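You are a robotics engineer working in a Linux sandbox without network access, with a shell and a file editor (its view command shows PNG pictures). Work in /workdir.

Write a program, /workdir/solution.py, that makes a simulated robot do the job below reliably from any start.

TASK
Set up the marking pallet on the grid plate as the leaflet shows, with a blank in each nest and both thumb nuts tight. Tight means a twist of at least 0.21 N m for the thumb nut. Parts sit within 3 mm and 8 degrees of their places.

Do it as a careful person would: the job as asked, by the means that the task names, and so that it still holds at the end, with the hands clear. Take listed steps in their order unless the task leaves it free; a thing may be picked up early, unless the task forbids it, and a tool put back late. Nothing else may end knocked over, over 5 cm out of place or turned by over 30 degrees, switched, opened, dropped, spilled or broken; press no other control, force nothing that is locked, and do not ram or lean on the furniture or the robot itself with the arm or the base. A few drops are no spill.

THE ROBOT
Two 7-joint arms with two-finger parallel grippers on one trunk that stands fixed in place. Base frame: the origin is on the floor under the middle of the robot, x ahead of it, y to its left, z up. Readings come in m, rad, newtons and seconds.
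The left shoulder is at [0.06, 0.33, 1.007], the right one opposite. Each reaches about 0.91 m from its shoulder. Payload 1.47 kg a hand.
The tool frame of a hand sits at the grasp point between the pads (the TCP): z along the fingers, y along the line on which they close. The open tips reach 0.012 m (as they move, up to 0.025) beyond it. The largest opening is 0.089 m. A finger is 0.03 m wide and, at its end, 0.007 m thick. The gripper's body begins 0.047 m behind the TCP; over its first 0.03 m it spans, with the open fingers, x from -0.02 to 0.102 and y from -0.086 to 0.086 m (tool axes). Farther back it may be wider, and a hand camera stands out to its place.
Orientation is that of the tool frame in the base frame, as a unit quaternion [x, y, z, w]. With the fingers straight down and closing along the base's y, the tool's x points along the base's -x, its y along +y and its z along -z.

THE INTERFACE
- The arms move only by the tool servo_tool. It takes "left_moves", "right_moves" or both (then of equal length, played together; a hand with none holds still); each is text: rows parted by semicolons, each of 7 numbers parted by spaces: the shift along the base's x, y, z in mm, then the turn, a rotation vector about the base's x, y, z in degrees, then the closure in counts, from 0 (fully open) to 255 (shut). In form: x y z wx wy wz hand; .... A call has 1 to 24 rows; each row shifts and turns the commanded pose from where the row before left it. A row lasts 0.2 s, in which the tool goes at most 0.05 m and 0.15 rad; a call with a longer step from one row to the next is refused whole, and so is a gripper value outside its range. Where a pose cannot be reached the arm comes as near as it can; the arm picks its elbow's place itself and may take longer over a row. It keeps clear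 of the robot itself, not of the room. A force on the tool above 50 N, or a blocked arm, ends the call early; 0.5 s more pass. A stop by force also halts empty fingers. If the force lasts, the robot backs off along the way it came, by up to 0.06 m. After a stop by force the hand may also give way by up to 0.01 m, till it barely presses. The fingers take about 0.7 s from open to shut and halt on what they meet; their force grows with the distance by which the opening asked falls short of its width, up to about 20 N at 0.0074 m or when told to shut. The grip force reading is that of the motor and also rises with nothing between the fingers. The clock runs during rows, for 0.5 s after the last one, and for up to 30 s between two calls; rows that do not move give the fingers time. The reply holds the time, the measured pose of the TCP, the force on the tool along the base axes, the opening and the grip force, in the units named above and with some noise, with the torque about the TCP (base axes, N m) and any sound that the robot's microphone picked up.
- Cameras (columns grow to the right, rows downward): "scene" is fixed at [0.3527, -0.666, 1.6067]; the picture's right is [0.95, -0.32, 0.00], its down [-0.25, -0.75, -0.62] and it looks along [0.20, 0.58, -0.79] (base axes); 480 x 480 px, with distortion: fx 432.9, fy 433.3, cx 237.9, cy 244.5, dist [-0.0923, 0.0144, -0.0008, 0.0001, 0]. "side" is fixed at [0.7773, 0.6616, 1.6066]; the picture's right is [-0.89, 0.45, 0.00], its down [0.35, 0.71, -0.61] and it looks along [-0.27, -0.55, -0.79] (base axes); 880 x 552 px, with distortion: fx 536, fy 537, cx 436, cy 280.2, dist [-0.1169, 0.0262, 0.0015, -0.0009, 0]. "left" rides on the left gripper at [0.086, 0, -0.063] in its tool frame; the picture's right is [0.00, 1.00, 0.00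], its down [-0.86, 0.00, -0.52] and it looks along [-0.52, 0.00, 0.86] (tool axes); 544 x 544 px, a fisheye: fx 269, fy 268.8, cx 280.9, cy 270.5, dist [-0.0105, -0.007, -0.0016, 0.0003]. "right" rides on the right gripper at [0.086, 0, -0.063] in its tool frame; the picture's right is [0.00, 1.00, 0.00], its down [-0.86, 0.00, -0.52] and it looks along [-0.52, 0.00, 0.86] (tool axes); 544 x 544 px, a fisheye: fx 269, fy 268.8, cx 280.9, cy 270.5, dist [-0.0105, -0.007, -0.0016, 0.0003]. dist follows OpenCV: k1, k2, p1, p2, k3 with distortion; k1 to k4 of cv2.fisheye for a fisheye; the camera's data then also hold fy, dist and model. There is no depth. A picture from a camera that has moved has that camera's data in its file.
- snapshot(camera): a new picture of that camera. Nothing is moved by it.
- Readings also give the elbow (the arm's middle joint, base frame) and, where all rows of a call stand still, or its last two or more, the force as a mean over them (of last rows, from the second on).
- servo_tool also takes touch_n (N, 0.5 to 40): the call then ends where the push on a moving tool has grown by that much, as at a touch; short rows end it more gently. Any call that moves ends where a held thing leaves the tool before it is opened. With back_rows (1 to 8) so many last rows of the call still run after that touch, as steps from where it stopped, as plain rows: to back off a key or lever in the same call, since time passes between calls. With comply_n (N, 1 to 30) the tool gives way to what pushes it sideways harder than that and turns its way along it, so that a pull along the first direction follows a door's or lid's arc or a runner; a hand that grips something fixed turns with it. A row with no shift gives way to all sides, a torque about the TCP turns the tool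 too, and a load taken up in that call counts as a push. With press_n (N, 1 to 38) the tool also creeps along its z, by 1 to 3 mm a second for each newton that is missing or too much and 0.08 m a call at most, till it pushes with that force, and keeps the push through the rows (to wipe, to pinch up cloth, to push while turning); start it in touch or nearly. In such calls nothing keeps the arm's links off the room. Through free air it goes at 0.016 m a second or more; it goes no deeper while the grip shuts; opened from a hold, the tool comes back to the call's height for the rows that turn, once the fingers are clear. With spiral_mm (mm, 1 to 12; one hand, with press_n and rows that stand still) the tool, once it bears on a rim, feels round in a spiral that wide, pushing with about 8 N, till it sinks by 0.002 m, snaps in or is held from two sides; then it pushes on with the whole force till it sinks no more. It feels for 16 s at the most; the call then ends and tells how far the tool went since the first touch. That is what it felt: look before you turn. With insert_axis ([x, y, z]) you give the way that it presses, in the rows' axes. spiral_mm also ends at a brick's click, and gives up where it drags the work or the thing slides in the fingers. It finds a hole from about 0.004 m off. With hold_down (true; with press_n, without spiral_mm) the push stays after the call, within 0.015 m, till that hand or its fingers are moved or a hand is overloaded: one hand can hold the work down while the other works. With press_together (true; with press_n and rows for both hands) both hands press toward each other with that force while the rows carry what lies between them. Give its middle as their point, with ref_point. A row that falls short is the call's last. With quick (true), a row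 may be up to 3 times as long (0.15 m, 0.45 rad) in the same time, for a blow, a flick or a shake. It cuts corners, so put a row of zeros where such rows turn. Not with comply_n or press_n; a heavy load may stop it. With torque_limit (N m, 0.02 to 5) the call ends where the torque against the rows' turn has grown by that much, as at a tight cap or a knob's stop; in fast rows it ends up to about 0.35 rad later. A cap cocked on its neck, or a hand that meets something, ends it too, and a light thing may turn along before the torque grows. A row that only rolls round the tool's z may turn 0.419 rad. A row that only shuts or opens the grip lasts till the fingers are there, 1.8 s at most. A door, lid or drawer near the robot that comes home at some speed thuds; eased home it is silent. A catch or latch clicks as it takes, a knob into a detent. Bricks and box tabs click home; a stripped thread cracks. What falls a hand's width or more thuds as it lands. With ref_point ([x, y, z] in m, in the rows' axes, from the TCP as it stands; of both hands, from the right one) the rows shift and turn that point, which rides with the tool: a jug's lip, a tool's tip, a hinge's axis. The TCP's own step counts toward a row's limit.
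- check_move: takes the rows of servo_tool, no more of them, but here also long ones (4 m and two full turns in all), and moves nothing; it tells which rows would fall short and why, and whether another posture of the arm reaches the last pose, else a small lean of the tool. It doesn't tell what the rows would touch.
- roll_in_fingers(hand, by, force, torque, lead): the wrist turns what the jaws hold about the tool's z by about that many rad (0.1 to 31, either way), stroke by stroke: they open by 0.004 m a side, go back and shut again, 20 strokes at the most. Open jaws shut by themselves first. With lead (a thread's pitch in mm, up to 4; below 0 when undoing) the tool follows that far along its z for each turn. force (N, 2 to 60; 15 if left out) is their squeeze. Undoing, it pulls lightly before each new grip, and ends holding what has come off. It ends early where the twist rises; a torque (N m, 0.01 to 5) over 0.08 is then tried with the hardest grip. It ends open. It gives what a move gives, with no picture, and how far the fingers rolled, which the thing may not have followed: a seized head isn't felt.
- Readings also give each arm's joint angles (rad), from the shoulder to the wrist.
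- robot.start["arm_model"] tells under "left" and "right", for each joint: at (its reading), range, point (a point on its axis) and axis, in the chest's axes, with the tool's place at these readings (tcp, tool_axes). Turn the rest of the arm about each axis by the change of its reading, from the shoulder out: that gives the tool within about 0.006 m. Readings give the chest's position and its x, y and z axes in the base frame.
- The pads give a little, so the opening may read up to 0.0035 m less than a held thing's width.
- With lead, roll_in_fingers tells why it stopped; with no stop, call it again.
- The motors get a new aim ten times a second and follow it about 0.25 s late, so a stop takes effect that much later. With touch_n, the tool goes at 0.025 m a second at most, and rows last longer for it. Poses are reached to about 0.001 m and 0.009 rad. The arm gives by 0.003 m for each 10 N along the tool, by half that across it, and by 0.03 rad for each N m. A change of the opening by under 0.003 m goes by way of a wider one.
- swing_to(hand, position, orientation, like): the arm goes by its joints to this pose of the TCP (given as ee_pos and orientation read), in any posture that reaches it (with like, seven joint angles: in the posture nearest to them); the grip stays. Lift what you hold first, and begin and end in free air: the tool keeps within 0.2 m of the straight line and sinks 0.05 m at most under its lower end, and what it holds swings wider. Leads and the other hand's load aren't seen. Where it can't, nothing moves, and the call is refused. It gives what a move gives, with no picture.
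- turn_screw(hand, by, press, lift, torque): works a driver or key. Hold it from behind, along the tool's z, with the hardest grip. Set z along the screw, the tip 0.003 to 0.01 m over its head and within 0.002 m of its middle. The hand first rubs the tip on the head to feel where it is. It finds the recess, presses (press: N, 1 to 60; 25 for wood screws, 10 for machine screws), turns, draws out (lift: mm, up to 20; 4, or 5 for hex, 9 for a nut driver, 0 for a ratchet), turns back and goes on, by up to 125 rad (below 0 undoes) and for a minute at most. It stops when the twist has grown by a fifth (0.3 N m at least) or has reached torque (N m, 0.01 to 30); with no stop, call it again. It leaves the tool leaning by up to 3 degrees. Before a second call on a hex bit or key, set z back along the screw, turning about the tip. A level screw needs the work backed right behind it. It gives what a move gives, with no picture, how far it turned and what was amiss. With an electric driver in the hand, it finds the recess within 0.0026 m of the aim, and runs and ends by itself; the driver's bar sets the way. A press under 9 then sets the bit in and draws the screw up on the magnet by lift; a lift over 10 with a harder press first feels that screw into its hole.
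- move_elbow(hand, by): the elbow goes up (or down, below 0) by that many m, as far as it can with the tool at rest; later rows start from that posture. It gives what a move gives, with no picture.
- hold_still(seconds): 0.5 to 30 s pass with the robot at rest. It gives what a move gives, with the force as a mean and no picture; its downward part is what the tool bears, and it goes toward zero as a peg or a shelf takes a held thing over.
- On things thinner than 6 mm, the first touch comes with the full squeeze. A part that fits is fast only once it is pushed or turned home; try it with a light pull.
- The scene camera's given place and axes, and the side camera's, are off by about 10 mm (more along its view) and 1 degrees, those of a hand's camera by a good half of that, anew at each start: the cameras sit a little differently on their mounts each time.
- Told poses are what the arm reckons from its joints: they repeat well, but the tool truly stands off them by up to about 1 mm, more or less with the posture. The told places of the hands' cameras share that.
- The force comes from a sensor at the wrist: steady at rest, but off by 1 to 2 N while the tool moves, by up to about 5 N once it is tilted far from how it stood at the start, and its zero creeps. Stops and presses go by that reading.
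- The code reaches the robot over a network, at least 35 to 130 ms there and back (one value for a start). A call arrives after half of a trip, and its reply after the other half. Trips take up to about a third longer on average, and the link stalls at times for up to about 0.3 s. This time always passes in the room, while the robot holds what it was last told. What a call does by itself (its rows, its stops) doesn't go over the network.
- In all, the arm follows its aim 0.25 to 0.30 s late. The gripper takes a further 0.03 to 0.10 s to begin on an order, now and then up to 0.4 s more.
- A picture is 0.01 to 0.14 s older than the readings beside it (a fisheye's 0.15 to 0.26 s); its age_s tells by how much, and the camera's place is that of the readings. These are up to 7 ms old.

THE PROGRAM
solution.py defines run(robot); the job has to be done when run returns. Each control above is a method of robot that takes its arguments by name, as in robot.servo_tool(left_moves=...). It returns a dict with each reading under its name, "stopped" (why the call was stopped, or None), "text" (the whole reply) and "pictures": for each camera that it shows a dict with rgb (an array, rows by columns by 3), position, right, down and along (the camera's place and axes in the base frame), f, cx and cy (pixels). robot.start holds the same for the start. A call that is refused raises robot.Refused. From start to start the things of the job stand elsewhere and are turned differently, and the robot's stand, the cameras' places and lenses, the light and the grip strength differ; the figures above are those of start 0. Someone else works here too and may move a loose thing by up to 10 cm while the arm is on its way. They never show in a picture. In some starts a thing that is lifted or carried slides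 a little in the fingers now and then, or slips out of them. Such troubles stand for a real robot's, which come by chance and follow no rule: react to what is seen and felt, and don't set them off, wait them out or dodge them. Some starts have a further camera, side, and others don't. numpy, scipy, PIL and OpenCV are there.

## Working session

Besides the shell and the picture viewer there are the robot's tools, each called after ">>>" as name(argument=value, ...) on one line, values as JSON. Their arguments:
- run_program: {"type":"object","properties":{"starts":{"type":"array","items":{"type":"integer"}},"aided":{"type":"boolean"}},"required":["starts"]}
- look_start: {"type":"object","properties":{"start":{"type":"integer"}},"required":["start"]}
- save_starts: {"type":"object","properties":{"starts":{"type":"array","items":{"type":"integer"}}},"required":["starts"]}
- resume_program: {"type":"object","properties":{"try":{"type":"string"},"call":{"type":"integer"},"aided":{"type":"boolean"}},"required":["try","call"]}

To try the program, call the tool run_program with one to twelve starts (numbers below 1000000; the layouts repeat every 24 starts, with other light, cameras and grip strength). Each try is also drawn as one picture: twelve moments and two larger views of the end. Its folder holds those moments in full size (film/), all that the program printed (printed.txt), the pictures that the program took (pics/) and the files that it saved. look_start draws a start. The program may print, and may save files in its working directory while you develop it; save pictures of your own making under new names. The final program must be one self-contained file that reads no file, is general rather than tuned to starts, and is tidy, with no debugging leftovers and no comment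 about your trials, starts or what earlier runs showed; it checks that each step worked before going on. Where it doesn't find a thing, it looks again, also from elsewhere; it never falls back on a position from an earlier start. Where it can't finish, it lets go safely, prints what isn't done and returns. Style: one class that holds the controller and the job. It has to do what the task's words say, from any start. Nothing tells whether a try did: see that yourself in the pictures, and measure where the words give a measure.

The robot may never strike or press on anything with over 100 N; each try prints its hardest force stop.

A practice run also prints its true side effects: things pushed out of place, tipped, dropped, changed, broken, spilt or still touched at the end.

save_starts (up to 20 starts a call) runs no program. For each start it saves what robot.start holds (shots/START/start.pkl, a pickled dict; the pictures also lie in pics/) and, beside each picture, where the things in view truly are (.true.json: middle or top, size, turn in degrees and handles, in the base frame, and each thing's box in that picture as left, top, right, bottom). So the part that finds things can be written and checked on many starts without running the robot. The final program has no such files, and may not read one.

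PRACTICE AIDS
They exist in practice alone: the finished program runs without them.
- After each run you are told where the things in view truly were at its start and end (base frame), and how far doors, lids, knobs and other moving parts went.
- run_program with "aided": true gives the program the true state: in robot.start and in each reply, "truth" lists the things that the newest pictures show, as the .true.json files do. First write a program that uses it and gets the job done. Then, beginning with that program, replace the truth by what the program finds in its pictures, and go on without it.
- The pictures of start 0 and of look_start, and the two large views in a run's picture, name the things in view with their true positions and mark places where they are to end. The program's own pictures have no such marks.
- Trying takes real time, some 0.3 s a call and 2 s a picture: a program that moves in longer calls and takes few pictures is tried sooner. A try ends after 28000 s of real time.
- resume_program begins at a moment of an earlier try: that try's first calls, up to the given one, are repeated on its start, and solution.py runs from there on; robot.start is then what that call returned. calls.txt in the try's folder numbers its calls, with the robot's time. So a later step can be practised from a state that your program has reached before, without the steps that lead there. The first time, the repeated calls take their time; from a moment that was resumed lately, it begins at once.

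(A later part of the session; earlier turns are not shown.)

```bash
cd /workdir; cat src/f_search.py src/g_room.py
```

```text
    # ------------------------------------------------------------------ finding things

    def tints(self, view):
        """The view's brightness, red over green and green over blue, as logarithms against the bench."""
        if view.tints is None:
            logs = np.log(unpack(view.image) + 0.0625) @ np.float32([[1 / 3, 1, 0], [1 / 3, -1, 1], [1 / 3, 0, -1]])
            spots = np.mgrid[0.3:0.9:0.015, -0.55:0.55:0.015, BENCH:1:1].reshape(3, -1).T
            spots = spots[self.visible(view, spots)]
            colours = self.sample(logs, self.project(view, spots))
            weights = norm(spots - self.camera(view)[:3, 3]) ** -1.0
            alike = np.exp(-norm((colours[::11, None] - colours) / (0.2, 0.04, 0.04)) ** 2) * weights
            commonest = alike[alike.sum(1).argmax()]
            view.tints = pack(logs - np.float32(commonest @ colours / commonest.sum()))
        return view.tints

    def grain(self, view):
        """Per pixel: how plainly an edge runs there, and the cosine and sine of twice its normal."""
        if view.grain is None:
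            down, right = np.gradient(unpack(self.tints(view)) * np.float32([1, 0.5, 0.5]), axis=(0, 1))
            tensor = np.stack([right ** 2 + down ** 2, right ** 2 - down ** 2, 2 * right * down], 2).sum(3)
            tensor = cv2.GaussianBlur(tensor, (0, 0), 0.8)
            view.grain = pack(tensor / (tensor[..., :1] + FAINT_EDGE ** 2))
        return view.grain

    @staticmethod
    def has_colour(tints, colour):
        low, high = np.transpose(colour)
        return ((tints > low) & (tints < high)).all(-1).astype(np.float32)

    def known_edges(self, view):
        """Per pixel: whether an edge of something known runs there."""
        known, things = np.zeros(view.image.shape[:2], np.uint8), self.things(self.leaflet)
        for thing in things:
            points = [self.outline(view, thing.kind, thing.pose).points]
            for body in KINDS[thing.kind].solids:
                lid = body.corners[body.corners[:, 2] > body.corners[:, 2].max() - 1e-6]
                points.append(np.linspace(lid, np.roll(lid, 1, 0), 1200 // len(lid) ** 2 * 4).reshape(-1, 3))
            points = apply(thing.pose, np.vstack(points))
            columns, rows = self.project(view, points[self.visible(view, points, things)]).round().astype(int).T
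            known[rows, columns] = 1
        return self.widened(known, 3) > 0

    def blank_out(self, views):
        """Wipe the edges of everything known from the views' grain, so that they can't pass for something else."""
        for view in views:
            self.grain(view)[self.known_edges(view)] = 0
        return views

    def covered(self, view, things, margin):
        """Per pixel: whether one of these things is there, or within a margin of so many pixels."""
        mask = np.zeros(view.image.shape[:2], np.uint8)
        for thing in things:
            for body in KINDS[thing.kind].solids:
                corners = body.corners[::1 + len(body.corners) // 24]
                points = apply(thing.pose, np.linspace(corners[:, None], corners[None], 5).reshape(-1, 3))
                pixels = self.project(view, points[self.in_frame(view, points)])
                if len(pixels):
                    cv2.fillConvexPoly(mask, cv2.convexHull(pixels.astype(np.int32)), 1)
        return self.widened(mask, margin) > 0

    def compare(self, view, old):
        """Per pixel, from 0 to 1: how plainly a view shows something that an old one from the same place did not."""
        camera, pixels = self.camera(view), np.indices(view.image.shape[1::-1]).T
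        flat = (pixels - view.centre) / view.focal
        rays = np.dstack([flat * np.sinc(norm(flat) / np.pi)[..., None], np.cos(norm(flat))]) @ camera[:3, :3].T
        points = camera[:3, 3] + rays * (camera[2, 3] - PLATE_TOP) / np.maximum(-rays[..., 2:], 0.3)
        before = self.sample(self.tints(old), pixels + self.project(old, points) - self.project(view, points))
        moved = [(first, part) for first, part in self.first_places if first.pose is not part.pose]
        kept = np.float32(~self.covered(view, [first for first, _ in moved], 9))[..., None].repeat(3, 2)
        before = np.where(kept, before, cv2.blur(before * kept, (45, 45)) / (cv2.blur(kept, (45, 45)) + 0.01))
        now = unpack(self.tints(view))
        shade = cv2.medianBlur(np.uint8(np.clip((now - before) * 400, -100, 100) + 128), 61) / np.float32(400) - 0.32
        low, high = (bound(before, np.ones((3, 3))) + shade for bound in (cv2.erode, cv2.dilate))
        change = norm(np.maximum(np.maximum(now - high, low - now), 0) * (1, 2, 2))
        change *= np.exp(np.minimum(np.maximum(now, before)[..., 0] + 0.3, 0))
        news = np.clip(change / PLAIN_CHANGE - 0.5, 0, 1)
        news[self.known_edges(view)] *= UNSURE
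        news[self.covered(view, [part for _, part in moved if part.pose is not None], 4)] = UNSURE
        return pack(news)

    def appeal(self, view, name):
        """Per pixel: how much it looks like this kind of part."""
        appeal = self.has_colour(unpack(self.tints(view)), KINDS[name].colour)
        if view.news is not None:
            return unpack(view.news) * (1 if name == "pin" else 0.15 + 0.85 * appeal)
        if name == "pin":
            grain = cv2.GaussianBlur(unpack(self.grain(view)), (0, 0), 3)
            appeal = cv2.erode(appeal, np.ones((5, 5))) * (grain[..., 0] - norm(grain[..., 1:]))
            appeal *= np.clip(1 - cv2.GaussianBlur(grain[..., 0], (0, 0), 12), 0, 1)
        return appeal

    def seeds(self, views, name, others, area=WORK_AREA, fallen=False):
        """Places where all views show something like this kind of part, and how plainly, best first."""
        shape, top = KINDS[name], self.height_map(others)
        level = 0.027 if name == "pin" and not fallen else min(0.7 * shape.height, 1.4 * shape.radius, 0.016)
        ground = cv2.morphologyEx(top, cv2.MORPH_OPEN, np.ones((15, 15))) if fallen else np.full(MAP_SIZE, BENCH)
        cell = min(4 * MM, shape.radius / 2)
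        grid = np.mgrid[area[0]:area[1]:cell, area[2]:area[3]:cell]
        spots = grid.reshape(2, -1).T
        floors, ceilings = ground[self.cells(spots)], self.clutter[self.cells(spots)]
        layers = np.array([np.column_stack([spots, level + np.maximum(floors, np.minimum(ceilings, BENCH + lift))])
                           for lift in ((0, 0.012, 0.024) if fallen else (0,))])
        total, weights = np.zeros(layers.shape[:2]), np.full(layers.shape[:2], 1e-3)
        for view in views:
            distance = norm(layers - self.camera(view)[:3, 3])
            seen = distance < FARTHEST_LOOK
            seen[1:] &= layers[1:, :, 2] > layers[:-1, :, 2]
            seen[seen] = self.visible(view, layers[seen], others)
            appeal = self.sample(cv2.blur(self.appeal(view, name), (3, 3)), self.project(view, layers[seen]))
            total[seen] += appeal / distance[seen] ** 2
            weights[seen] += 1 / distance[seen] ** 2
        appeal, size = (total / weights).max(0).reshape(grid[0].shape), max(0.5 * shape.radius, 4 * MM) / cell
        appeal = ndimage.gaussian_filter(appeal, size) - 0.7 * ndimage.gaussian_filter(appeal, 3 * size)
        peaks = np.flatnonzero((appeal == ndimage.maximum_filter(appeal, int(2 * size) + 3)) & (appeal > 0.02))
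        if not fallen:
            peaks = peaks[top[self.cells(spots[peaks])] < BENCH + 3 * MM]
        peaks = peaks[np.argsort(-appeal.flat[peaks])]
        return layers[(total / weights).argmax(0)[peaks], peaks], appeal.flat[peaks]

    def best_views(self, views, point, others, count=3):
        """The nearest views that show a place well."""
        probes = point + 0.012 * np.array([(0, 0, 0.5), (1, 1, 0), (1, -1, 0), (-1, 1, 0), (-1, -1, 0)])
        views = [view for view in views if norm(point - self.camera(view)[:3, 3]) < FARTHEST_LOOK]
        costs = [norm(point - self.camera(view)[:3, 3]) / (self.visible(view, probes, others).mean() ** 2 + 1e-6)
                 for view in views]
        return [views[index] for index in np.argsort(costs)[:count] if costs[index] < min(2 * min(costs), 2.0)]

    def shifted_outlines(self, views, name, place, others, shifts, spacing):
        """For each view that shows a part: its outline, the inward directions and its pixels for some shifts."""
        middle = apply(place, KINDS[name].middle)
        for view in views:
            line = self.outline(view, name, place, others, spacing)
            if len(line.points) > 5:
                (pixels, normals), steps = self.across(line, place), MM * np.eye(3)[:, None]
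                inward = normals * np.sign(((self.project(view, middle) - pixels) * normals).sum(1))[:, None]
                # The outline moves with the part's middle and changes its form in step with the shift.
                form = pixels - self.project(view, middle)
                change = self.project(view, apply(place, line.points) + steps) - self.project(view, middle + steps) - form
                yield line, inward, self.project(view, middle + shifts)[:, None] + form + np.tensordot(shifts / MM, change, 1)

    def novelty(self, name, place, others, shifts, spacing):
        """How well a part at a pose, for each of some shifts, fills a patch that is new since the first views."""
        views, total, count = self.best_views(self.new_views, apply(place, KINDS[name].middle), others), 5 * UNSURE, 5
        for line, inward, pixels in self.shifted_outlines(views, name, place, others, shifts, 1.5 * spacing):
            inside, outside = (self.sample(line.view.news, pixels + step * inward) for step in (2.0, -7.0))
            share = np.where(line.loops == line.loops[0], 1.0, 0.0)
            total, count = total + (inside - 0.5 * np.maximum(outside - UNSURE, 0)) @ share, count + share.sum()
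        return total / count

    def likeness(self, views, name, place, others=(), shifts=np.zeros((1, 3)), spacing=2.0):
        """From 0 to about 1, how well the views show the part at a pose, for each of some shifts of it."""
        shape, total, count = KINDS[name], np.zeros(len(shifts)), 10.0
        for line, inward, pixels in self.shifted_outlines(views, name, place, others, shifts, spacing):
            tints, grain, rim = self.tints(line.view), self.grain(line.view), line.loops == line.loops[0]
            double = np.column_stack([inward[:, 0] ** 2 - inward[:, 1] ** 2, 2 * inward.prod(1)])
            merit = (self.sample(grain, pixels)[..., 1:] * double).sum(2)
            inside, outside = (self.has_colour(self.sample(tints, (pixels + step * inward)[:, rim]), shape.colour)
                               for step in (2.0, -4.0))
            if name == "pin":
                # A pin mirrors what is round it, so its colour tells little once it is known to be new there.
                inside = np.maximum(inside, 0.5 * bool(self.new_views))
                outside = self.sample(grain, (pixels - 6 * inward)[:, rim])[..., 0]
            colour = np.clip(inside.mean(1) / 0.6, 0, 1) * (1 - 0.7 * outside.mean(1))
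            total += merit.sum(1) * (0.2 + 0.8 * colour)
            count += len(line.points) / np.sqrt(line.share)
        if self.new_views:
            total *= np.interp(self.novelty(name, place, others, shifts, spacing), (0, UNSURE, 2 * UNSURE), (0.4, 1, 1.5))
        return total / count

    @staticmethod
    def resting(name, attitude, spot, yaw):
        """The pose of a part that lies on the bench in some attitude with its middle over a spot."""
        turned = pose(yaw=yaw) @ attitude
        middle = apply(turned, KINDS[name].middle)
        return pose([*(spot[:2] - middle[:2]), BENCH - apply(turned, KINDS[name].corners)[:, 2].min()]) @ turned

    def refine(self, views, name, place, others, reaches=NEAR_REACH, tumbled=False):
        """Fit a part that rests on something level, or a tumbled one that doesn't, and judge the result."""
        shape, corners = KINDS[name], apply(place, KINDS[name].corners)
        turns = 0.06 if shape.period or abs(place[2, 2]) < 0.99 else 0
        unknown_height = len(views) > 1 and max(self.clutter[self.cells(corners)].max(), corners[:, 2].min()) > BENCH + MM
        spread = [4 * MM, 4 * MM, 3 * MM * (tumbled or unknown_height), *([0.1] * 3 if tumbled else [0, 0, turns])]
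        place = self.fit(views, name, place, spread, others, reaches, pivot=shape.middle).pose
        if name == "mask":
            place = self.fit(views, name, self.lengthwise(views, name, place, others), spread, others, pivot=shape.middle).pose
        if "nest" in name and views:
            place = self.pocket_side(views, name, place, others)
        place = pose(UP * max(BENCH - apply(place, shape.corners)[:, 2].min(), 0)) @ place
        merit = self.likeness(views, name, place, others)[0] * (0.9 if tumbled else 1)
        return Record(kind=name, pose=place, merit=merit, tumbled=tumbled)

    def lengthwise(self, views, name, place, others):
        """The likeliest pose along a long part's own length, which its long edges say nothing about."""
        fine, poses, merits = np.arange(-4, 4)[:, None] * MM * place[:3, 0], [], []
        for coarse in np.arange(-64, 65, 8) * MM:
            poses += [pose(shift) @ place @ pose((coarse, 0, 0)) for shift in fine]
            merits += list(self.likeness(views, name, place @ pose((coarse, 0, 0)), others, fine, 3.0))
        return poses[int(np.argmax(merits))]

    def pocket_side(self, views, name, place, others):
        """A nest's pose with its pocket toward the camera, or away from it if the views show none."""
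        flip, sight = pose(UP * KINDS[name].height, turn=(np.pi, 0, 0)), apply(inverse(place), self.camera(views[0])[:3, 3])
        if abs(sight[2]) < 0.5 * norm(sight):
            return place
        toward, away = (place, place @ flip) if sight[2] > 0 else (place @ flip, place)
        plain = self.likeness(views, name, toward, others)[0] < 0.86 * self.likeness(views, name, away, others)[0]
        return away if plain else toward

    def guesses(self, name, seed, grounds):
        """How a part may rest near a seed: poses, their shifts and whether it leans.

        Without height maps of the ground it stands upright on the bench.
        """
        shape, fallen = KINDS[name], bool(grounds)
        span = max(0.02, 0.5 * shape.radius) if fallen else max(0.012, 0.4 * shape.radius)
        step = max(1.5 * MM, span / 12)
        shifts = np.mgrid[-span:span:step, -span:span:step, 0:1].reshape(3, -1).T
        around = self.cells(seed + shifts * (1 + shape.radius / span))
        unknown = min(self.clutter[self.cells(seed + shifts / 2)].max() - BENCH, 0.035)
        ways = [(attitude, False) for attitude in shape.attitudes[:None if fallen else 1]]
        if fallen and np.ptp(grounds[0][around]) + unknown > 3 * MM:
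            ways += [(attitude, True) for attitude in shape.leans]
        for attitude, tumbled in ways:
            symmetric = shape.two_sided and not tumbled
            period = shape.period if abs(attitude[2, 2]) > 0.999 else np.pi if symmetric else 2 * np.pi
            for yaw in np.arange(0, period + 1e-6, min(0.2, 0.006 / shape.radius) * (1 + tumbled)):
                place, rests = self.resting(name, attitude, seed, yaw), shifts
                if fallen:
                    points = apply(place, shape.skin)
                    cells = self.cells(points + shifts[:, None])
                    heights = [(ground[cells] - points[:, 2]).max(1) for ground in grounds]
                    lifts = np.arange(0, unknown * (not tumbled) + MM, max(5 * MM, shape.radius / 5))
                    rests = np.unique(np.vstack([shifts + UP * np.maximum(height, lift)[:, None]
                                                 for height, lift in product(heights, lifts)]), axis=0)
                high = UP * np.percentile(rests[:, 2], 75)
                yield pose(high) @ place, rests - high, tumbled

    def search(self, views, name, others, seeds, fallen=False):
        """What looks like this kind of part near some seeds, best first; if fallen, however it lies."""
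        shape, found = KINDS[name], []
        grounds = [cv2.erode(self.height_map(others), np.ones((slack, slack))) for slack in (4, 12) if fallen]
        for seed in seeds:
            near = [part for part in others if self.apart(part, seed) < 0.1 + shape.radius]
            chosen, ranked = self.best_views(views, seed, near), []
            for place, shifts, tumbled in self.guesses(name, seed, grounds):
                merits = self.likeness(chosen[:2], name, place, () if fallen else near, shifts, 4.0)
                ranked.append((merits.max(), pose(shifts[merits.argmax()]) @ place, tumbled))
            ranked.sort(key=lambda guess: -guess[0])
            best = [guess for guess in ranked if not guess[2]][:3] + [guess for guess in ranked if guess[2]][:4]
            parts = [self.refine(chosen, name, place, near, tumbled=tumbled) for merit, place, tumbled in best if merit > 0.08]
            found += sorted(parts, key=lambda part: -part.merit)[:1]
        found.sort(key=lambda part: -part.merit)
        return [part for index, part in enumerate(found)
                if all(self.apart(rival, apply(part.pose, shape.middle)) > 2 * MM for rival in found[:index])]

    def find_parts(self, views):
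        """List all the parts of the job; those that the views don't show get no pose."""
        for name in SEARCH_ORDER:
            count, found = sum(step[0] == name for step in STEPS), []
            for fallen in (False,) if name == "pin" else (False, True):
                if len(found) < count:
                    others = self.things() + found
                    seeds, _ = self.seeds(views, name, others, fallen=fallen)
                    guesses = self.search(views, name, others, seeds[:80 if name == "pin" else 4 + 4 * count], fallen)
                    self.note(name, fallen, [round(float(part.merit), 2) for part in guesses[:count + 1]])  # dev
                    found += [guess for guess in guesses if guess.merit > KINDS[name].merit][:count - len(found)]
            for guess in found + [Record(pose=None, tumbled=False)] * (count - len(found)):
                self.parts.append(Record(kind=name, pose=guess.pose, tumbled=guess.tumbled, trail=[], misses=[], seated=False,
                                         handled=False, staged=False, regripped=False))

    @staticmethod
    def apart(part, point):
        """Roughly how far a point is from a part's surface."""
        local = apply(inverse(part.pose), point)
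        return min((body.planes[:, :3] @ local + body.planes[:, 3]).max() for body in KINDS[part.kind].solids)

    def find_leaflet(self, views):
        """The leaning board with the leaflet, by its bright lower edge and sides."""
        slope = np.array([np.cos(57 * DEG), 0, np.sin(57 * DEG)])
        border = [(0.008 * slope + (0, y, 0), slope) for y in np.linspace(-0.2, 0.2, 14)]
        border += [(up * slope + (0, side * 0.21, 0), (0, -side, 0)) for side in (-1, 1) for up in np.linspace(0.02, 0.2, 7)]
        places = np.mgrid[0.55:1.05:0.005, -0.3:0.4:0.005, BENCH:1:1].reshape(3, -1).T
        merit = np.zeros(len(places))
        for view in views:
            bright = np.clip(unpack(self.tints(view)) @ np.float32([1, 2, 2]), 0, 0.4)
            for edge, inward in np.array(border):
                inside, outside = (self.sample(bright, self.project(view, places + edge + step * inward))
                                   for step in (0.006, -0.012))
                merit += (inside - outside) * self.visible(view, places + edge)
        return Record(kind="leaflet", pose=pose(places[merit.argmax()]))


    # ------------------------------------------------------------------ what stands where

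    def things(self, *without):
        """Everything whose place is known."""
        return [thing for thing in [self.plate, self.leaflet] + self.parts
                if thing is not None and thing.pose is not None and not any(thing is other for other in without)]

    @staticmethod
    def cells(points):
        """The cells of the height maps under some points."""
        index = np.clip((points[..., :2] - MAP_CORNER) / MM + 0.5, 0, np.array(MAP_SIZE) - 1).astype(int)
        return index[..., 0], index[..., 1]

    def height_map(self, things):
        top = np.full(MAP_SIZE, BENCH, np.float32)
        for thing in things:
            for body in KINDS[thing.kind].solids:
                rows, columns = self.cells(apply(thing.pose, body.corners))
                patch = np.s_[rows.min():rows.max() + 1, columns.min():columns.max() + 1]
                spots = np.moveaxis(np.mgrid[patch], 0, -1) * MM + MAP_CORNER
                planes = body.planes @ inverse(thing.pose)
                rise = np.where(np.abs(planes[:, 2]) < 1e-6, 1e-6, planes[:, 2])
                levels = -(spots @ planes[:, :2].T + planes[:, 3]) / rise
                upper, lower = levels[..., rise > 0].min(-1), levels[..., rise < 0].max(-1)
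                top[patch] = np.maximum(top[patch], np.where(upper >= lower, upper, BENCH))
        return top

    @staticmethod
    def widened(top, millimetres):
        return cv2.dilate(top, cv2.getStructuringElement(cv2.MORPH_ELLIPSE, (2 * millimetres + 1,) * 2))

    def room(self, part=None):
        """Height maps with ever wider margins round all but this part, each with a cost for going under it."""
        top = self.height_map(self.things(part))
        layers = [(self.widened(top, aside) + above, cost) for aside, above, cost in MARGINS]
        return layers + [(self.widened(self.height_map([self.leaflet]), 15), 3.0), (self.clutter, 3.0),
                         (self.widened(self.clutter, 6), 0.5)]

    def crowding(self, room, points):
        """The cost of each set of points, by the margins that it enters."""
        cells = self.cells(points)
        return sum(np.where((points[..., 2] < top[cells]).any(-1), cost, 0.0) for top, cost in room)

    def sort_pixels(self, view):
        """Per pixel: whether it shows plain bench, and whether it shows something known."""
        plain = self.has_colour(unpack(self.tints(view)), BENCH_COLOUR)
        plain *= cv2.blur(unpack(self.grain(view))[..., 0], (3, 3)) < 0.6
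        return pack(np.dstack([plain, self.covered(view, self.things(), 7)]))

    def map_clutter(self, views):
        """How high unknown things may stand: up to the lowest level at which the views show none."""
        things = self.things()
        self.bench = ConvexHull(np.vstack([apply(thing.pose, KINDS[thing.kind].corners)[:, :2]
                                           for thing in things if thing is not self.leaflet]))
        top, sorted_pixels = np.full(len(MAP_SPOTS), BENCH, np.float32), [self.sort_pixels(view) for view in views]
        bare = self.widened(self.height_map(things), 4)[self.cells(MAP_SPOTS)] < BENCH + MM
        unknown = np.flatnonzero(bare & (MAP_SPOTS[:, 0] > self.bench.min_bound[0] - 0.015))
        for level, next_level in zip(CLUTTER_LEVELS, CLUTTER_LEVELS[1:]):
            points = np.column_stack([MAP_SPOTS[unknown], np.full(len(unknown), BENCH + level)])
            free, explained, strange = np.zeros((3, len(points)), bool)
            for view, pixels in zip(views, sorted_pixels):
                seen = ~free & (norm(points - self.camera(view)[:3, 3]) < FARTHEST_LOOK)
                seen[seen] = self.visible(view, points[seen], things)
                plain, known = self.sample(pixels, self.project(view, points[seen])).T > 0.9
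                free[seen] |= plain
                explained[seen] |= known
                strange[seen] |= ~known
            unknown = unknown[~free & (strange | ~explained)]
            top[unknown] = BENCH + next_level
        top = cv2.morphologyEx(top.reshape(MAP_SIZE[0] // 4, -1), cv2.MORPH_OPEN, np.ones((3, 3)))
        self.clutter = top.repeat(4, 0).repeat(4, 1)

    def free_spots(self, part, near):
        """Some well spaced places on the bare bench, with a cost for being far, cramped or hard to reach."""
        bare = np.maximum(self.height_map(self.things(part)), self.clutter)[::4, ::4] < BENCH + MM
        inside = -(MAP_SPOTS @ self.bench.equations[:, :2].T + self.bench.equations[:, 2]).max(1)
        space = np.minimum(4 * MM * ndimage.distance_transform_edt(bare).ravel(), inside + 0.02) - KINDS[part.kind].radius
        distance = norm(MAP_SPOTS - self.shoulder[self.finisher(part)][:2])
        costs = (2 * norm(MAP_SPOTS - near[:2]) + 30 * np.maximum(0.06 - space, 0)
                 + 20 * np.maximum(np.abs(distance - 0.5) - 0.13, 0) + np.where(space > 0.01, 0, np.inf))
        chosen = []
        while len(chosen) < 10 and np.isfinite(costs.min()):
            chosen.append((MAP_SPOTS[costs.argmin()], costs.min()))
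            costs[norm(MAP_SPOTS - chosen[-1][0]) < 0.06] = np.inf
        return chosen

    def finisher(self, part):
        """The hand that is nearer to a part's seat."""
        seat = apply(self.plate.pose, part.seat[:3, 3])
        return min(HANDS, key=lambda hand: norm(seat - self.shoulder[hand]))
```

```bash
cd /workdir; cat src/g_s_plan.py src/h_motion.py
```

```text
    # ------------------------------------------------------------------ choosing grips

    def outward(self, hand, position):
        """The direction from the hand's shoulder to a place."""
        offset = np.asarray(position)[..., :2] - self.shoulder[hand][:2]
        return np.arctan2(offset[..., 1], offset[..., 0])

    def stretch(self, hand, tool):
        """How far from the shoulder the wrist has to be for a pose of the tool."""
        fingers = tool[..., :3, 2]
        offset = tool[..., :3, 3] - WRIST_BACK * fingers - self.shoulder[hand]
        along = (offset * fingers).sum(-1)
        return np.hypot(along, norm(offset - along[..., None] * fingers) - WRIST_ASIDE)

    def stance(self, hand, tool):
        """A tool pose as distance, bearing and height from the shoulder, twist and tilt."""
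        bearing = self.outward(hand, tool[..., :3, 3])
        return np.array([norm(tool[..., :2, 3] - self.shoulder[hand][:2]), bearing, tool[..., 2, 3],
                         wrap(heading(tool) - bearing), np.arctan2(tool[..., 2, 0], -tool[..., 2, 2])])

    def from_stance(self, hand, stance):
        distance, bearing, height, twist, tilt = stance
        position = self.shoulder[hand][:2] + distance * np.array([np.cos(bearing), np.sin(bearing)])
        return tool_pose([*position, height], bearing + twist, tilt)

    def effort(self, hand, tools, steepest=66):
        """How awkward poses of the tool are for the arm; infinite where it can't take them."""
        twist, tilt = self.stance(hand, tools)[3:]
        stretch, roll = self.stretch(hand, tools), np.abs(tools[..., 2, 1])
        wrist = norm(tools[..., :2, 3] - WRIST_BACK * tools[..., :2, 2] - self.shoulder[hand][:2])
        cost = (np.abs(tilt) + 5 * roll + 0.5 * (tilt / (30 * DEG)) ** 2 + 0.5 * (twist / (120 * DEG)) ** 4
                + (np.maximum(stretch - 0.59, 0) / 0.04) ** 2 + (np.maximum(0.32 - wrist, 0) / 0.08) ** 2)
        possible = ((roll < 0.55) & (tilt > -38 * DEG) & (np.abs(tilt) < steepest * DEG)
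                    & (np.abs(twist) < 160 * DEG) & (stretch < STRETCH) & (wrist > 0.17))
        for refused in self.refused[hand]:
            possible &= norm(tools[..., :3, :].reshape(*tools.shape[:-2], 12) * NEARNESS - refused[:3].ravel() * NEARNESS) > 1
        return np.where(possible, cost, np.inf)

    @staticmethod
    def likenesses(name):
        """The poses in which a part looks the same, relative to one of them."""
        shape = KINDS[name]
        turns = [pose(yaw=yaw) for yaw in np.arange(0, 2 * np.pi - 1e-6, shape.period or 15 * DEG)]
        flips = [np.eye(4), pose(UP * shape.height, turn=(np.pi, 0, 0))][:1 + shape.two_sided]
        return np.array([turn @ flip for flip in flips for turn in turns])

    def levelled(self, name, place):
        """The pose nearest to this one in which the jaws can close on a part level."""
        shape = KINDS[name]
        ways = [(alike, (alike @ frame)[:3, 0], half > 0) for alike in place @ self.likenesses(name)
                for frame, _, half, _, _ in shape.grips if frame[2, 2] > 0.5 or "nest" in name]
        place, jaws, _ = min(ways, key=lambda way: abs(way[1][2]) - 0.25 * way[2])
        middle = apply(place, shape.middle)
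        return pose(middle, turn=np.cross(UP, jaws) * np.arcsin(jaws[2]) / norm(jaws[:2])) @ pose(-middle) @ place

    def grips(self, part):
        """The ways to hold a part as it lies: its pose in the tool frame, the width and a cost."""
        shape, place, found = KINDS[part.kind], self.levelled(part.kind, part.pose), []
        middle, heights = apply(place, shape.middle), apply(place, shape.corners)[:, 2]
        lowest, least_depth = (3 * MM, 4 * MM) if np.ptp(heights) > 0.012 else (1.7 * MM, 1.4 * MM)
        for frame, width, half, low, high in shape.grips:
            frame = place @ frame
            if abs(frame[2, 0]) > 0.2:
                continue
            face = apply(frame, MM * np.mgrid[0:1, -half:half + 0.1:max(half / 20, 1), low:high + 0.1].reshape(3, -1).T)
            tip = self.tip_length(width * MM)
            unsteady = 4.0 if shape.period and not half else 0.0
            for side, tilt in product((90, -90), TILTS):
                tool = tool_pose((0, 0, 0), np.arctan2(frame[1, 0], frame[0, 0]) + side * DEG, tilt * DEG)
                level = np.cross(UP, tool[:3, 1])
                offsets = (np.abs((face - middle) @ level).max() * 0.6 + 0.010) * np.linspace(-1, 1, 7 if lowest > 2 * MM else 25)
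                for rise, offset in product(np.arange(lowest, np.ptp(heights) - 0.004, 0.002), offsets):
                    end = np.array([*(middle + offset * level)[:2], heights.min() + rise + 0.0155 * abs(tool[2, 0])])
                    local = (face - end) @ tool[:3, :3]
                    depth = np.minimum(0.0145 - np.abs(local[:, 0]), np.minimum(-local[:, 2], 0.036 + local[:, 2]))
                    if depth.max() < least_depth:
                        continue
                    held = face[depth > 0]
                    spread, lever = norm(held.std(0)), norm((held.mean(0) - middle)[:2])
                    if spread > least_depth / 2:
                        tool[:3, 3] = end - tip * tool[:3, 2]
                        cost = 3 * MM / spread + 2 * MM / depth.max() + (lever / 0.025) ** 2 + unsteady
                        cost += abs(offset) * (100 if part.kind == "nut" else 5)
                        found.append((inverse(tool) @ place, width * MM, cost))
        return Record(**dict(zip(("held", "width", "cost"), map(np.array, zip(*found))))) if found else None

    def rough_costs(self, hand, grips, end, room):
        """For each grip and each of an end's poses: the arm's effort, and that with the finger tips' cost added."""
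        efforts, costs = np.zeros((2, len(grips.held), len(end.poses)))
        for width in np.unique(grips.width):
            tips, alike = self.hand_shape(width + 4 * MM).tips, np.flatnonzero(grips.width == width)
            for batch in np.array_split(alike, len(alike) * len(end.poses) // 15000 + 1):
                tools = end.poses @ inverse(grips.held[batch])[:, None]
                effort = end.costs + self.effort(hand, tools, end.steepest)
                possible = np.isfinite(effort)
                tools, extra = tools[possible], np.zeros_like(effort)
                extra[possible] = np.max([self.effort(hand, shift @ tools, end.steepest) for shift in end.shifts], 0)
                extra[possible] += sum(np.minimum(self.effort(hand, wish @ tools), 3) / 2 for wish in end.wishes)
                efforts[batch] = np.where(possible, end.costs + extra, np.inf)
                extra[possible] = self.crowding(room, tips @ tools[:, :3, :3].transpose(0, 2, 1) + tools[:, None, :3, 3])
                costs[batch] = efforts[batch] + extra
        return efforts, costs

    def choose(self, hand, grips, ends, room):
        """The cheapest grip, with one of the part's poses and a gap for the fingers at each end of a move."""
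        (efforts, costs), gaps = zip(*(self.rough_costs(hand, grips, end, room) for end in ends)), {}
        totals = grips.cost + sum(cost.min(1) for cost in costs)
        while np.isfinite(totals.min()) and len(gaps) < 6000:
            grip = totals.argmin()
            picks = [(end, grip, cost[grip].argmin()) for end, cost in enumerate(costs)]
            tools = [ends[end].poses[way] @ inverse(grips.held[grip]) for end, _, way in picks]
            if all(pick in gaps for pick in picks):
                return Record(hand=hand, held=grips.held[grip], width=grips.width[grip], cost=totals[grip],
                              ends=[Record(tool=tools[end], pose=ends[end].poses[way], gap=gaps[end, grip, way])
                                    for end, _, way in picks])
            for end, _, way in (pick for pick in picks if pick not in gaps):
                shut, *opened = (self.crowding(room + ends[end].itself * (gap > 0),
                                               apply(tools[end], self.hand_shape(grips.width[grip] + gap).points))
                                 for gap in (0, *ends[end].gaps))
                opened = np.maximum(opened, shut) + 0.4 * np.arange(len(opened))
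                gaps[end, grip, way] = ends[end].gaps[opened.argmin()]
                costs[end][grip, way] = efforts[end][grip, way] + opened.min()
            totals[grip] = grips.cost[grip] + sum(cost[grip].min() for cost in costs)
        return None

    def end(self, part, poses, costs=0.0, gaps=RELEASE_GAPS, itself=(), steepest=66):
        """One end of a move: a part's possible poses there, their costs and what the hand needs round them.

        The arm must be able to make the shifts from there and had better be able to make the wishes.
        """
        return Record(poses=np.reshape(poses, (-1, 4, 4)), costs=np.array(costs), gaps=gaps, itself=list(itself),
                      steepest=steepest, shifts=[np.eye(4), pose(UP * self.hover(part))], wishes=[])

    def pick_end(self, part, skews=(0,)):
        """The poses in which to take a part; with a skew, the closing fingers swing it round on the bench."""
        poses, costs = [], []
        for skew, pivot, turn in product(skews, (0, -0.03, 0.03), self.likenesses(part.kind)):
            if skew or not pivot:
                poses.append(part.pose @ pose((0, pivot, 0), skew * DEG) @ pose((0, -pivot, 0)) @ turn)
                costs.append(abs(skew) / 15)
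        gaps = SKEW_GAPS if any(skews) else PICK_GAPS if self.is_upright(part) else FALLEN_GAPS
        return self.end(part, poses, costs, gaps, [(self.height_map([part]) + MM, np.inf)])

    def seat_end(self, part, steepest=66):
        """The poses of a part in its seat; for a nut, the hand must also be able to turn there."""
        seat = self.plate.pose @ part.seat
        end = self.end(part, seat @ self.likenesses(part.kind), steepest=steepest)
        if part.kind == "nut":
            end.shifts += [seat @ pose(yaw=swing) @ inverse(seat) for swing in (-0.5, -1.0)]
            end.wishes += [seat @ pose(yaw=swing) @ inverse(seat) for swing in (-2.0, -3.0)]
        return end

    def bench_end(self, part, near, attitudes):
        """Places to set a part down in between; one that can't topple may be let go just above the bench."""
        poses, costs, shape, room = [], [], KINDS[part.kind], self.room(part)
        flips = [turn for turn in self.likenesses(part.kind) if turn[0, 0] > 0.999]
        for (spot, cost), attitude, flip, yaw in product(self.free_spots(part, near), attitudes, flips, range(0, 360, 30)):
            place = self.resting(part.kind, attitude @ flip, spot, yaw * DEG)
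            if abs(place[2, 2]) < 0.9:
                # To stand it up from there, a hand has to come in low along its axis.
                tool = tool_pose(apply(place, shape.middle) + 0.024 * UP, np.arctan2(-place[1, 2], -place[0, 2]), 58 * DEG)
                effort = min(self.effort(hand, tool) for hand in HANDS)
                cost += min(effort + self.crowding(room, apply(tool, self.hand_shape(0.036).points)), 15)
            for lift in (0,) if attitude[2, 2] > 0.9 and shape.radius < 0.6 * shape.height else (0, 0.005, 0.01):
                poses.append(pose(UP * lift) @ place)
                costs.append(cost + 400 * lift)
        return self.end(part, poses, costs)

    @staticmethod
    def is_upright(part):
        return not part.tumbled and (abs(part.pose[2, 2]) if KINDS[part.kind].two_sided else part.pose[2, 2]) > 0.9

    @staticmethod
    def hover(part):
        """How far above its place a part is looked at, before it is picked up and before it is put in."""
        return max(0.045, part.travel + 0.015)

    def plan(self, part):
        """The best next move for a part, straight to its seat or else by way of the bench; None if there is none."""
        grips, room, best = self.grips(part), self.room(part), Record(cost=np.inf)
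        upright, lying = KINDS[part.kind].attitudes[:1], KINDS[part.kind].attitudes[1:2]
        # Each option: a surcharge, the skews in picking, and the attitudes on the bench or the steepest tilt at the seat.
        options = [(20 if part.staged and self.is_upright(part) else 2.5, (0,), upright, None)]
        if self.is_upright(part):
            options.append((0, (0,), None, 5 if part.kind == "nut" else 37))
        if not part.tumbled:
            options.append((1 if part.staged and self.is_upright(part) else 12, (0,), None, 66))
        if "nest" in part.kind and self.is_upright(part):
            options.append((30, SKEWS, upright, None))
        if lying:
            options.append((40, (0,), lying, None))
        for surcharge, skews, stage, steepest in sorted(options, key=lambda option: option[0]):
            if best.cost < surcharge + 2.5 or not grips:
                break
            end = self.bench_end(part, part.pose[:3, 3], stage) if stage else self.seat_end(part, steepest)
            ends = [self.pick_end(part, skews), end]
            for move in filter(None, [self.choose(hand, grips, ends, room) for hand in HANDS if len(end.poses)]):
                move.stage, move.cost = stage, move.cost + surcharge + 0.3 * (move.hand != self.busy)
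                best = min(best, move, key=lambda move: move.cost)
        return best if np.isfinite(best.cost) else None

    def tracks(self, part):
        """Straight ways along which a part could slide, each with a cost for what is in its way and round its end."""
        body, middle = apply(part.pose, KINDS[part.kind].skin), apply(part.pose, KINDS[part.kind].middle)
        ground = self.height_map(self.things(part))
        surroundings = self.widened(np.maximum(ground, self.clutter), 20)
        for angle, length in product(np.arange(0, 360, 15) * DEG, (0.03, 0.06, 0.09, 0.13)):
            track = np.arange(0, length, 4 * MM)[:, None] * (np.cos(angle), np.sin(angle), 0)
            if (self.bench.equations @ [*(middle + track[-1])[:2], 1]).max() < 0.02:
                blocked = (ground[self.cells(body + track[:, None])] > body[:, 2] + 2 * MM).mean(1)
                cramped = (surroundings[self.cells(body + track[-1])] > BENCH + MM).mean()
                yield angle, track, 60 * (blocked.max() - blocked[0]) + 4 * cramped + 15 * length

    def plan_shove(self, part):
        """The best hand and its first and last pose to push a part to free ground with the shut fingers."""
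        body, middle = apply(part.pose, KINDS[part.kind].skin), apply(part.pose, KINDS[part.kind].middle)
        room, itself, shape = self.room(part), self.height_map([part]) + MM, self.hand_shape(0.0)
        best = Record(cost=np.inf)
        for angle, track, cost in sorted(self.tracks(part), key=lambda way: way[2]):
            way = track[1] / norm(track[1])
            aside = np.abs((body - middle) @ np.cross(UP, way))
            rear, summit = ((middle - body[aside < 0.018]) @ way).max(), body[aside < 0.008, 2].max()
            for turn, tilt in product((0, 90, 180, 270), (0, 20, 40)) if cost < best.cost else ():
                tool = tool_pose((0, 0, 0), angle + turn * DEG, tilt * DEG)
                tips = apply(tool, shape.tips)
                tool[:3, 3] = middle - tips.mean(0) - way * (np.ptp(tips @ way) / 2 + rear + 3 * MM)
                swept = apply(tool, shape.points) + track[:, None]
                lift = max((room[0][0][self.cells(swept)] - swept[..., 2]).max(),
                           (itself[self.cells(swept[0])] - swept[0, :, 2]).max()) + MM
                overlap = summit - swept[..., 2].min() - lift
                ends = [pose(UP * lift + shift) @ tool for shift in (track[0], track[-1], UP * self.hover(part))]
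                for hand in HANDS if overlap > 3 * MM else ():
                    total = cost + 0.02 / overlap + 0.7 * (turn % 180 == 0) + self.effort(hand, np.array(ends)).max()
                    total += self.crowding(room[-3:], swept + UP * lift).max()
                    best = min(best, Record(cost=total, hand=hand, ends=ends[:2]), key=lambda shove: shove.cost)
        if np.isinf(best.cost):
            raise LookupError("no arm can grip or move it")
        return best

    # ------------------------------------------------------------------ moving

    def call(self, control, **arguments):
        """Use a control, keep its readings and notice when the load has left the fingers."""
        reply = getattr(self.robot, control)(**arguments)
        if "left_ee_pos" in reply:
            self.now = reply
            load = self.load
            if load and reply[load.hand + "_opening"] < load.width - GRIP_TOLERANCE:
                self.load = None
                self.lose(load.part, (self.tool(load.hand) @ load.held)[:3, 3], load.origin)
                raise RuntimeError("it slipped out of the fingers")
        return reply

    def tool(self, hand):
        return pose(self.now[hand + "_ee_pos"], turn=Rotation.from_quat(self.now[hand + "_orientation"]).as_rotvec())

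    def upward_force(self, hand):
        return self.now.get(hand + "_mean force", self.now[hand + "_wrist_force"])[2]

    def snapshot(self, hand):
        return self.make_view(hand, self.call("snapshot", camera=hand)["pictures"][hand])

    def rows(self, hand, path, step, turn, start=None):
        """The rows that lead the tool through some poses in steps no longer than these."""
        rows, last = [], self.tool(hand) if start is None else start
        for goal in path:
            shift = goal[:3, 3] - last[:3, 3]
            rotation = Rotation.from_matrix(goal[:3, :3] @ last[:3, :3].T).as_rotvec()
            count = int(np.ceil(max(norm(shift) / step, norm(rotation) / turn, 1)))
            rows += [np.r_[shift / MM, rotation / DEG] / count] * count
            last = goal
        return rows

    def send(self, control, hand, rows, **options):
        text = "; ".join(" ".join(f"{value:.3f}" for value in row) + f" {self.closure[hand]}" for row in rows)
        return self.call(control, **{hand + "_moves": text}, **options)

    def follow(self, hand, path, step=0.045, turn=0.145, still=0, start=None, **options):
        """Lead the tool through some poses and rest for some rows; gives the reason if it was stopped."""
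        rows = self.rows(hand, path, step, turn, start) + [np.zeros(6)] * still
        for first in range(0, len(rows), MOST_ROWS):
            stopped = self.send("servo_tool", hand, rows[first:first + MOST_ROWS], **options)["stopped"]
            if stopped:
                return stopped
        return None

    def set_opening(self, hand, opening):
        """Choose the opening that the next rows ask for."""
        self.closure[hand] = int(np.clip(round(255 * (1 - opening / FULL_OPENING)), 0, 255))

    def move_fingers(self, hand, opening):
        self.set_opening(hand, opening)
        self.follow(hand, [], still=2)
        return self.now[hand + "_opening"]

    def rise(self, hand, height):
        self.follow(hand, [pose(UP * height) @ self.tool(hand)], step=0.016, still=1)

    def route(self, hand, goal):
        """The lowest way round the shoulder on which the hand and its load pass over everything."""
        opening = max(self.now[hand + "_opening"], FULL_OPENING * (1 - self.closure[hand] / 255))
        points = self.hand_shape(opening).points
        if self.load and self.load.hand == hand:
            bodies = KINDS[self.load.part.kind].solids
            points = np.vstack([points] + [apply(self.load.held, skin(body, 8 * MM)) for body in bodies])
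        top = self.widened(np.maximum(self.height_map(self.things()), self.clutter), TRAVEL_ASIDE) + TRAVEL_ABOVE
        start = self.tool(hand)
        first, last = self.stance(hand, start), self.stance(hand, goal)
        change, routes = last - first, []
        for inward in (0, 0.05, 0.1, 0.16):
            length = norm(goal[:3, 3] - start[:3, 3]) + 2.5 * inward
            shares = np.linspace(0, 1, int(max(length / 0.034, np.hypot(change[1] + change[3], change[4]) / 0.135)) + 2)
            stances = first + shares[:, None] * change
            stances[:, 0] -= inward * np.sin(np.pi * shares)
            swept = np.array([apply(self.from_stance(hand, stance), points) for stance in stances])
            lifts = np.maximum((top[self.cells(swept)] - swept[..., 2]).max(1), 0)
            apart = np.abs(np.arange(len(lifts)) - np.arange(len(lifts))[:, None])
            lifts = (lifts - 0.02 * np.maximum(apart - 1, 0)).max(1)
            stances[:, 2] += lifts
            for stance in stances:
                stance[0] -= 1.1 * max(0.0, self.stretch(hand, self.from_stance(hand, stance)) - STRETCH)
            routes.append((lifts.max() + 0.4 * inward, stances))
        stances = min(routes, key=lambda route: route[0])[1]
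        return [self.from_stance(hand, stance) for stance in stances] + [goal]

    def reachable(self, hand, path, beyond):
        stops = path[::-1][::len(path) // (MOST_ROWS - 4) + 1][::-1] + list(beyond)
        verdict = self.send("check_move", hand, self.rows(hand, stops, 4.0, np.pi))["text"]
        if "fall short" in verdict: self.note("  check:", verdict)  # dev
        return "fall short" not in verdict

    def travel(self, hand, goal, beyond=()):
        """Take the hand to a pose from which it can go on to those beyond; the other hand waits aside."""
        if self.busy not in (None, hand):
            self.park(self.busy)
        self.busy = hand
        path = self.route(hand, goal)
        if not self.reachable(hand, path, beyond):
            self.unwind(hand)
            path = self.route(hand, goal)
            if not self.reachable(hand, path, beyond):
                self.refused[hand].append(goal)
                raise RuntimeError("the arm can't get there")
        stopped = self.follow(hand, path, still=2)
        if stopped or norm(self.tool(hand)[:3, 3] - goal[:3, 3]) > 5 * MM:
            self.refused[hand].append(goal)
            raise RuntimeError(f"the arm fell short ({stopped})")

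    def unwind(self, hand):
        """Bring the arm into its plain posture, high over the bench."""
        stance = self.stance(hand, self.tool(hand))
        stance[0], stance[2] = min(stance[0], 0.55), max(stance[2], 0.98)
        self.follow(hand, self.route(hand, self.from_stance(hand, stance)), still=1)
        # A wrist that is bent the wrong way can only swing round while it is nearly straight.
        plain, *straight = (self.from_stance(hand, (distance, 0.0, 1.02, 0.0, tilt * DEG))
                            for distance, tilt in ((0.42, 0), (0.58, 60), (0.56, 48), (0.6, 72)))
        for goal in (plain, *straight):
            if goal is not plain:
                self.follow(hand, self.route(hand, goal), still=2)
            try:
                self.call("swing_to", hand=hand, position=list(goal[:3, 3]), like=PLAIN_POSTURE,
                          orientation=list(Rotation.from_matrix(goal[:3, :3]).as_quat()))
                break
            except self.robot.Refused as trouble:
                print(f"The arm keeps its posture: {trouble}.")
        self.follow(hand, self.route(hand, plain), still=1)

    def park(self, hand):
        self.busy = None
        place = (PARKING[0], SIDE[hand] * PARKING[1], PARKING[2])
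        self.travel(hand, tool_pose(place, self.outward(hand, place), 0.0))
        self.busy = None

    def vantage(self, hand, point, twist=0, tilt=0, height=0.1):
        """A cost and a pose, near this twist and tilt in degrees, from which the hand's camera sees a point."""
        room, points, options = self.room(), self.hand_shape(FULL_OPENING).points, []
        for turn, lean, extra in product(range(-120, 121, 20), (0, 15, 30, 45), (0, 0.04, 0.08)):
            tool = tool_pose((0, 0, 0), self.outward(hand, point) + turn * DEG, lean * DEG)
            eye, sight = apply(tool, CAMERA_MOUNT[:3, 3]), tool[:3, :3] @ LINE_OF_SIGHT
            tool[:3, 3] = point - eye + sight * (height + extra + eye[2]) / sight[2]
            cost = 0.5 * self.effort(hand, tool) + ((turn - twist) / 35) ** 2 + ((lean - tilt) / 15) ** 2 + 20 * extra
            if np.isfinite(cost):
                options.append((cost + 3 * self.crowding(room, apply(tool, points) - 0.015 * UP), tool))
        return min(options, key=lambda option: option[0], default=(np.inf, None))

    def look_at(self, point, twist=0, tilt=0, height=0.1, hands=HANDS):
        """A list of at most one view of a point, taken by the hand that has it easier."""
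        options = {hand: self.vantage(hand, np.array(point), twist, tilt, height) for hand in hands}
        hand = min(hands, key=lambda hand: options[hand][0] + 1.5 * (hand != self.busy))
        if not np.isfinite(options[hand][0]):
            return []
        self.set_opening(hand, FULL_OPENING)
        return self.look_from(hand, options[hand][1])

    def look_from(self, hand, tool):
        """A list of at most one view from a pose of the tool, or from as near to it as the arm gets."""
        try:
            self.travel(hand, tool)
        except RuntimeError as trouble:
            if norm((self.tool(hand) - tool)[:3, 3]) > 0.08:
                print(f"A view was left out: {trouble}.")
                return []
        return [self.snapshot(hand)]
```

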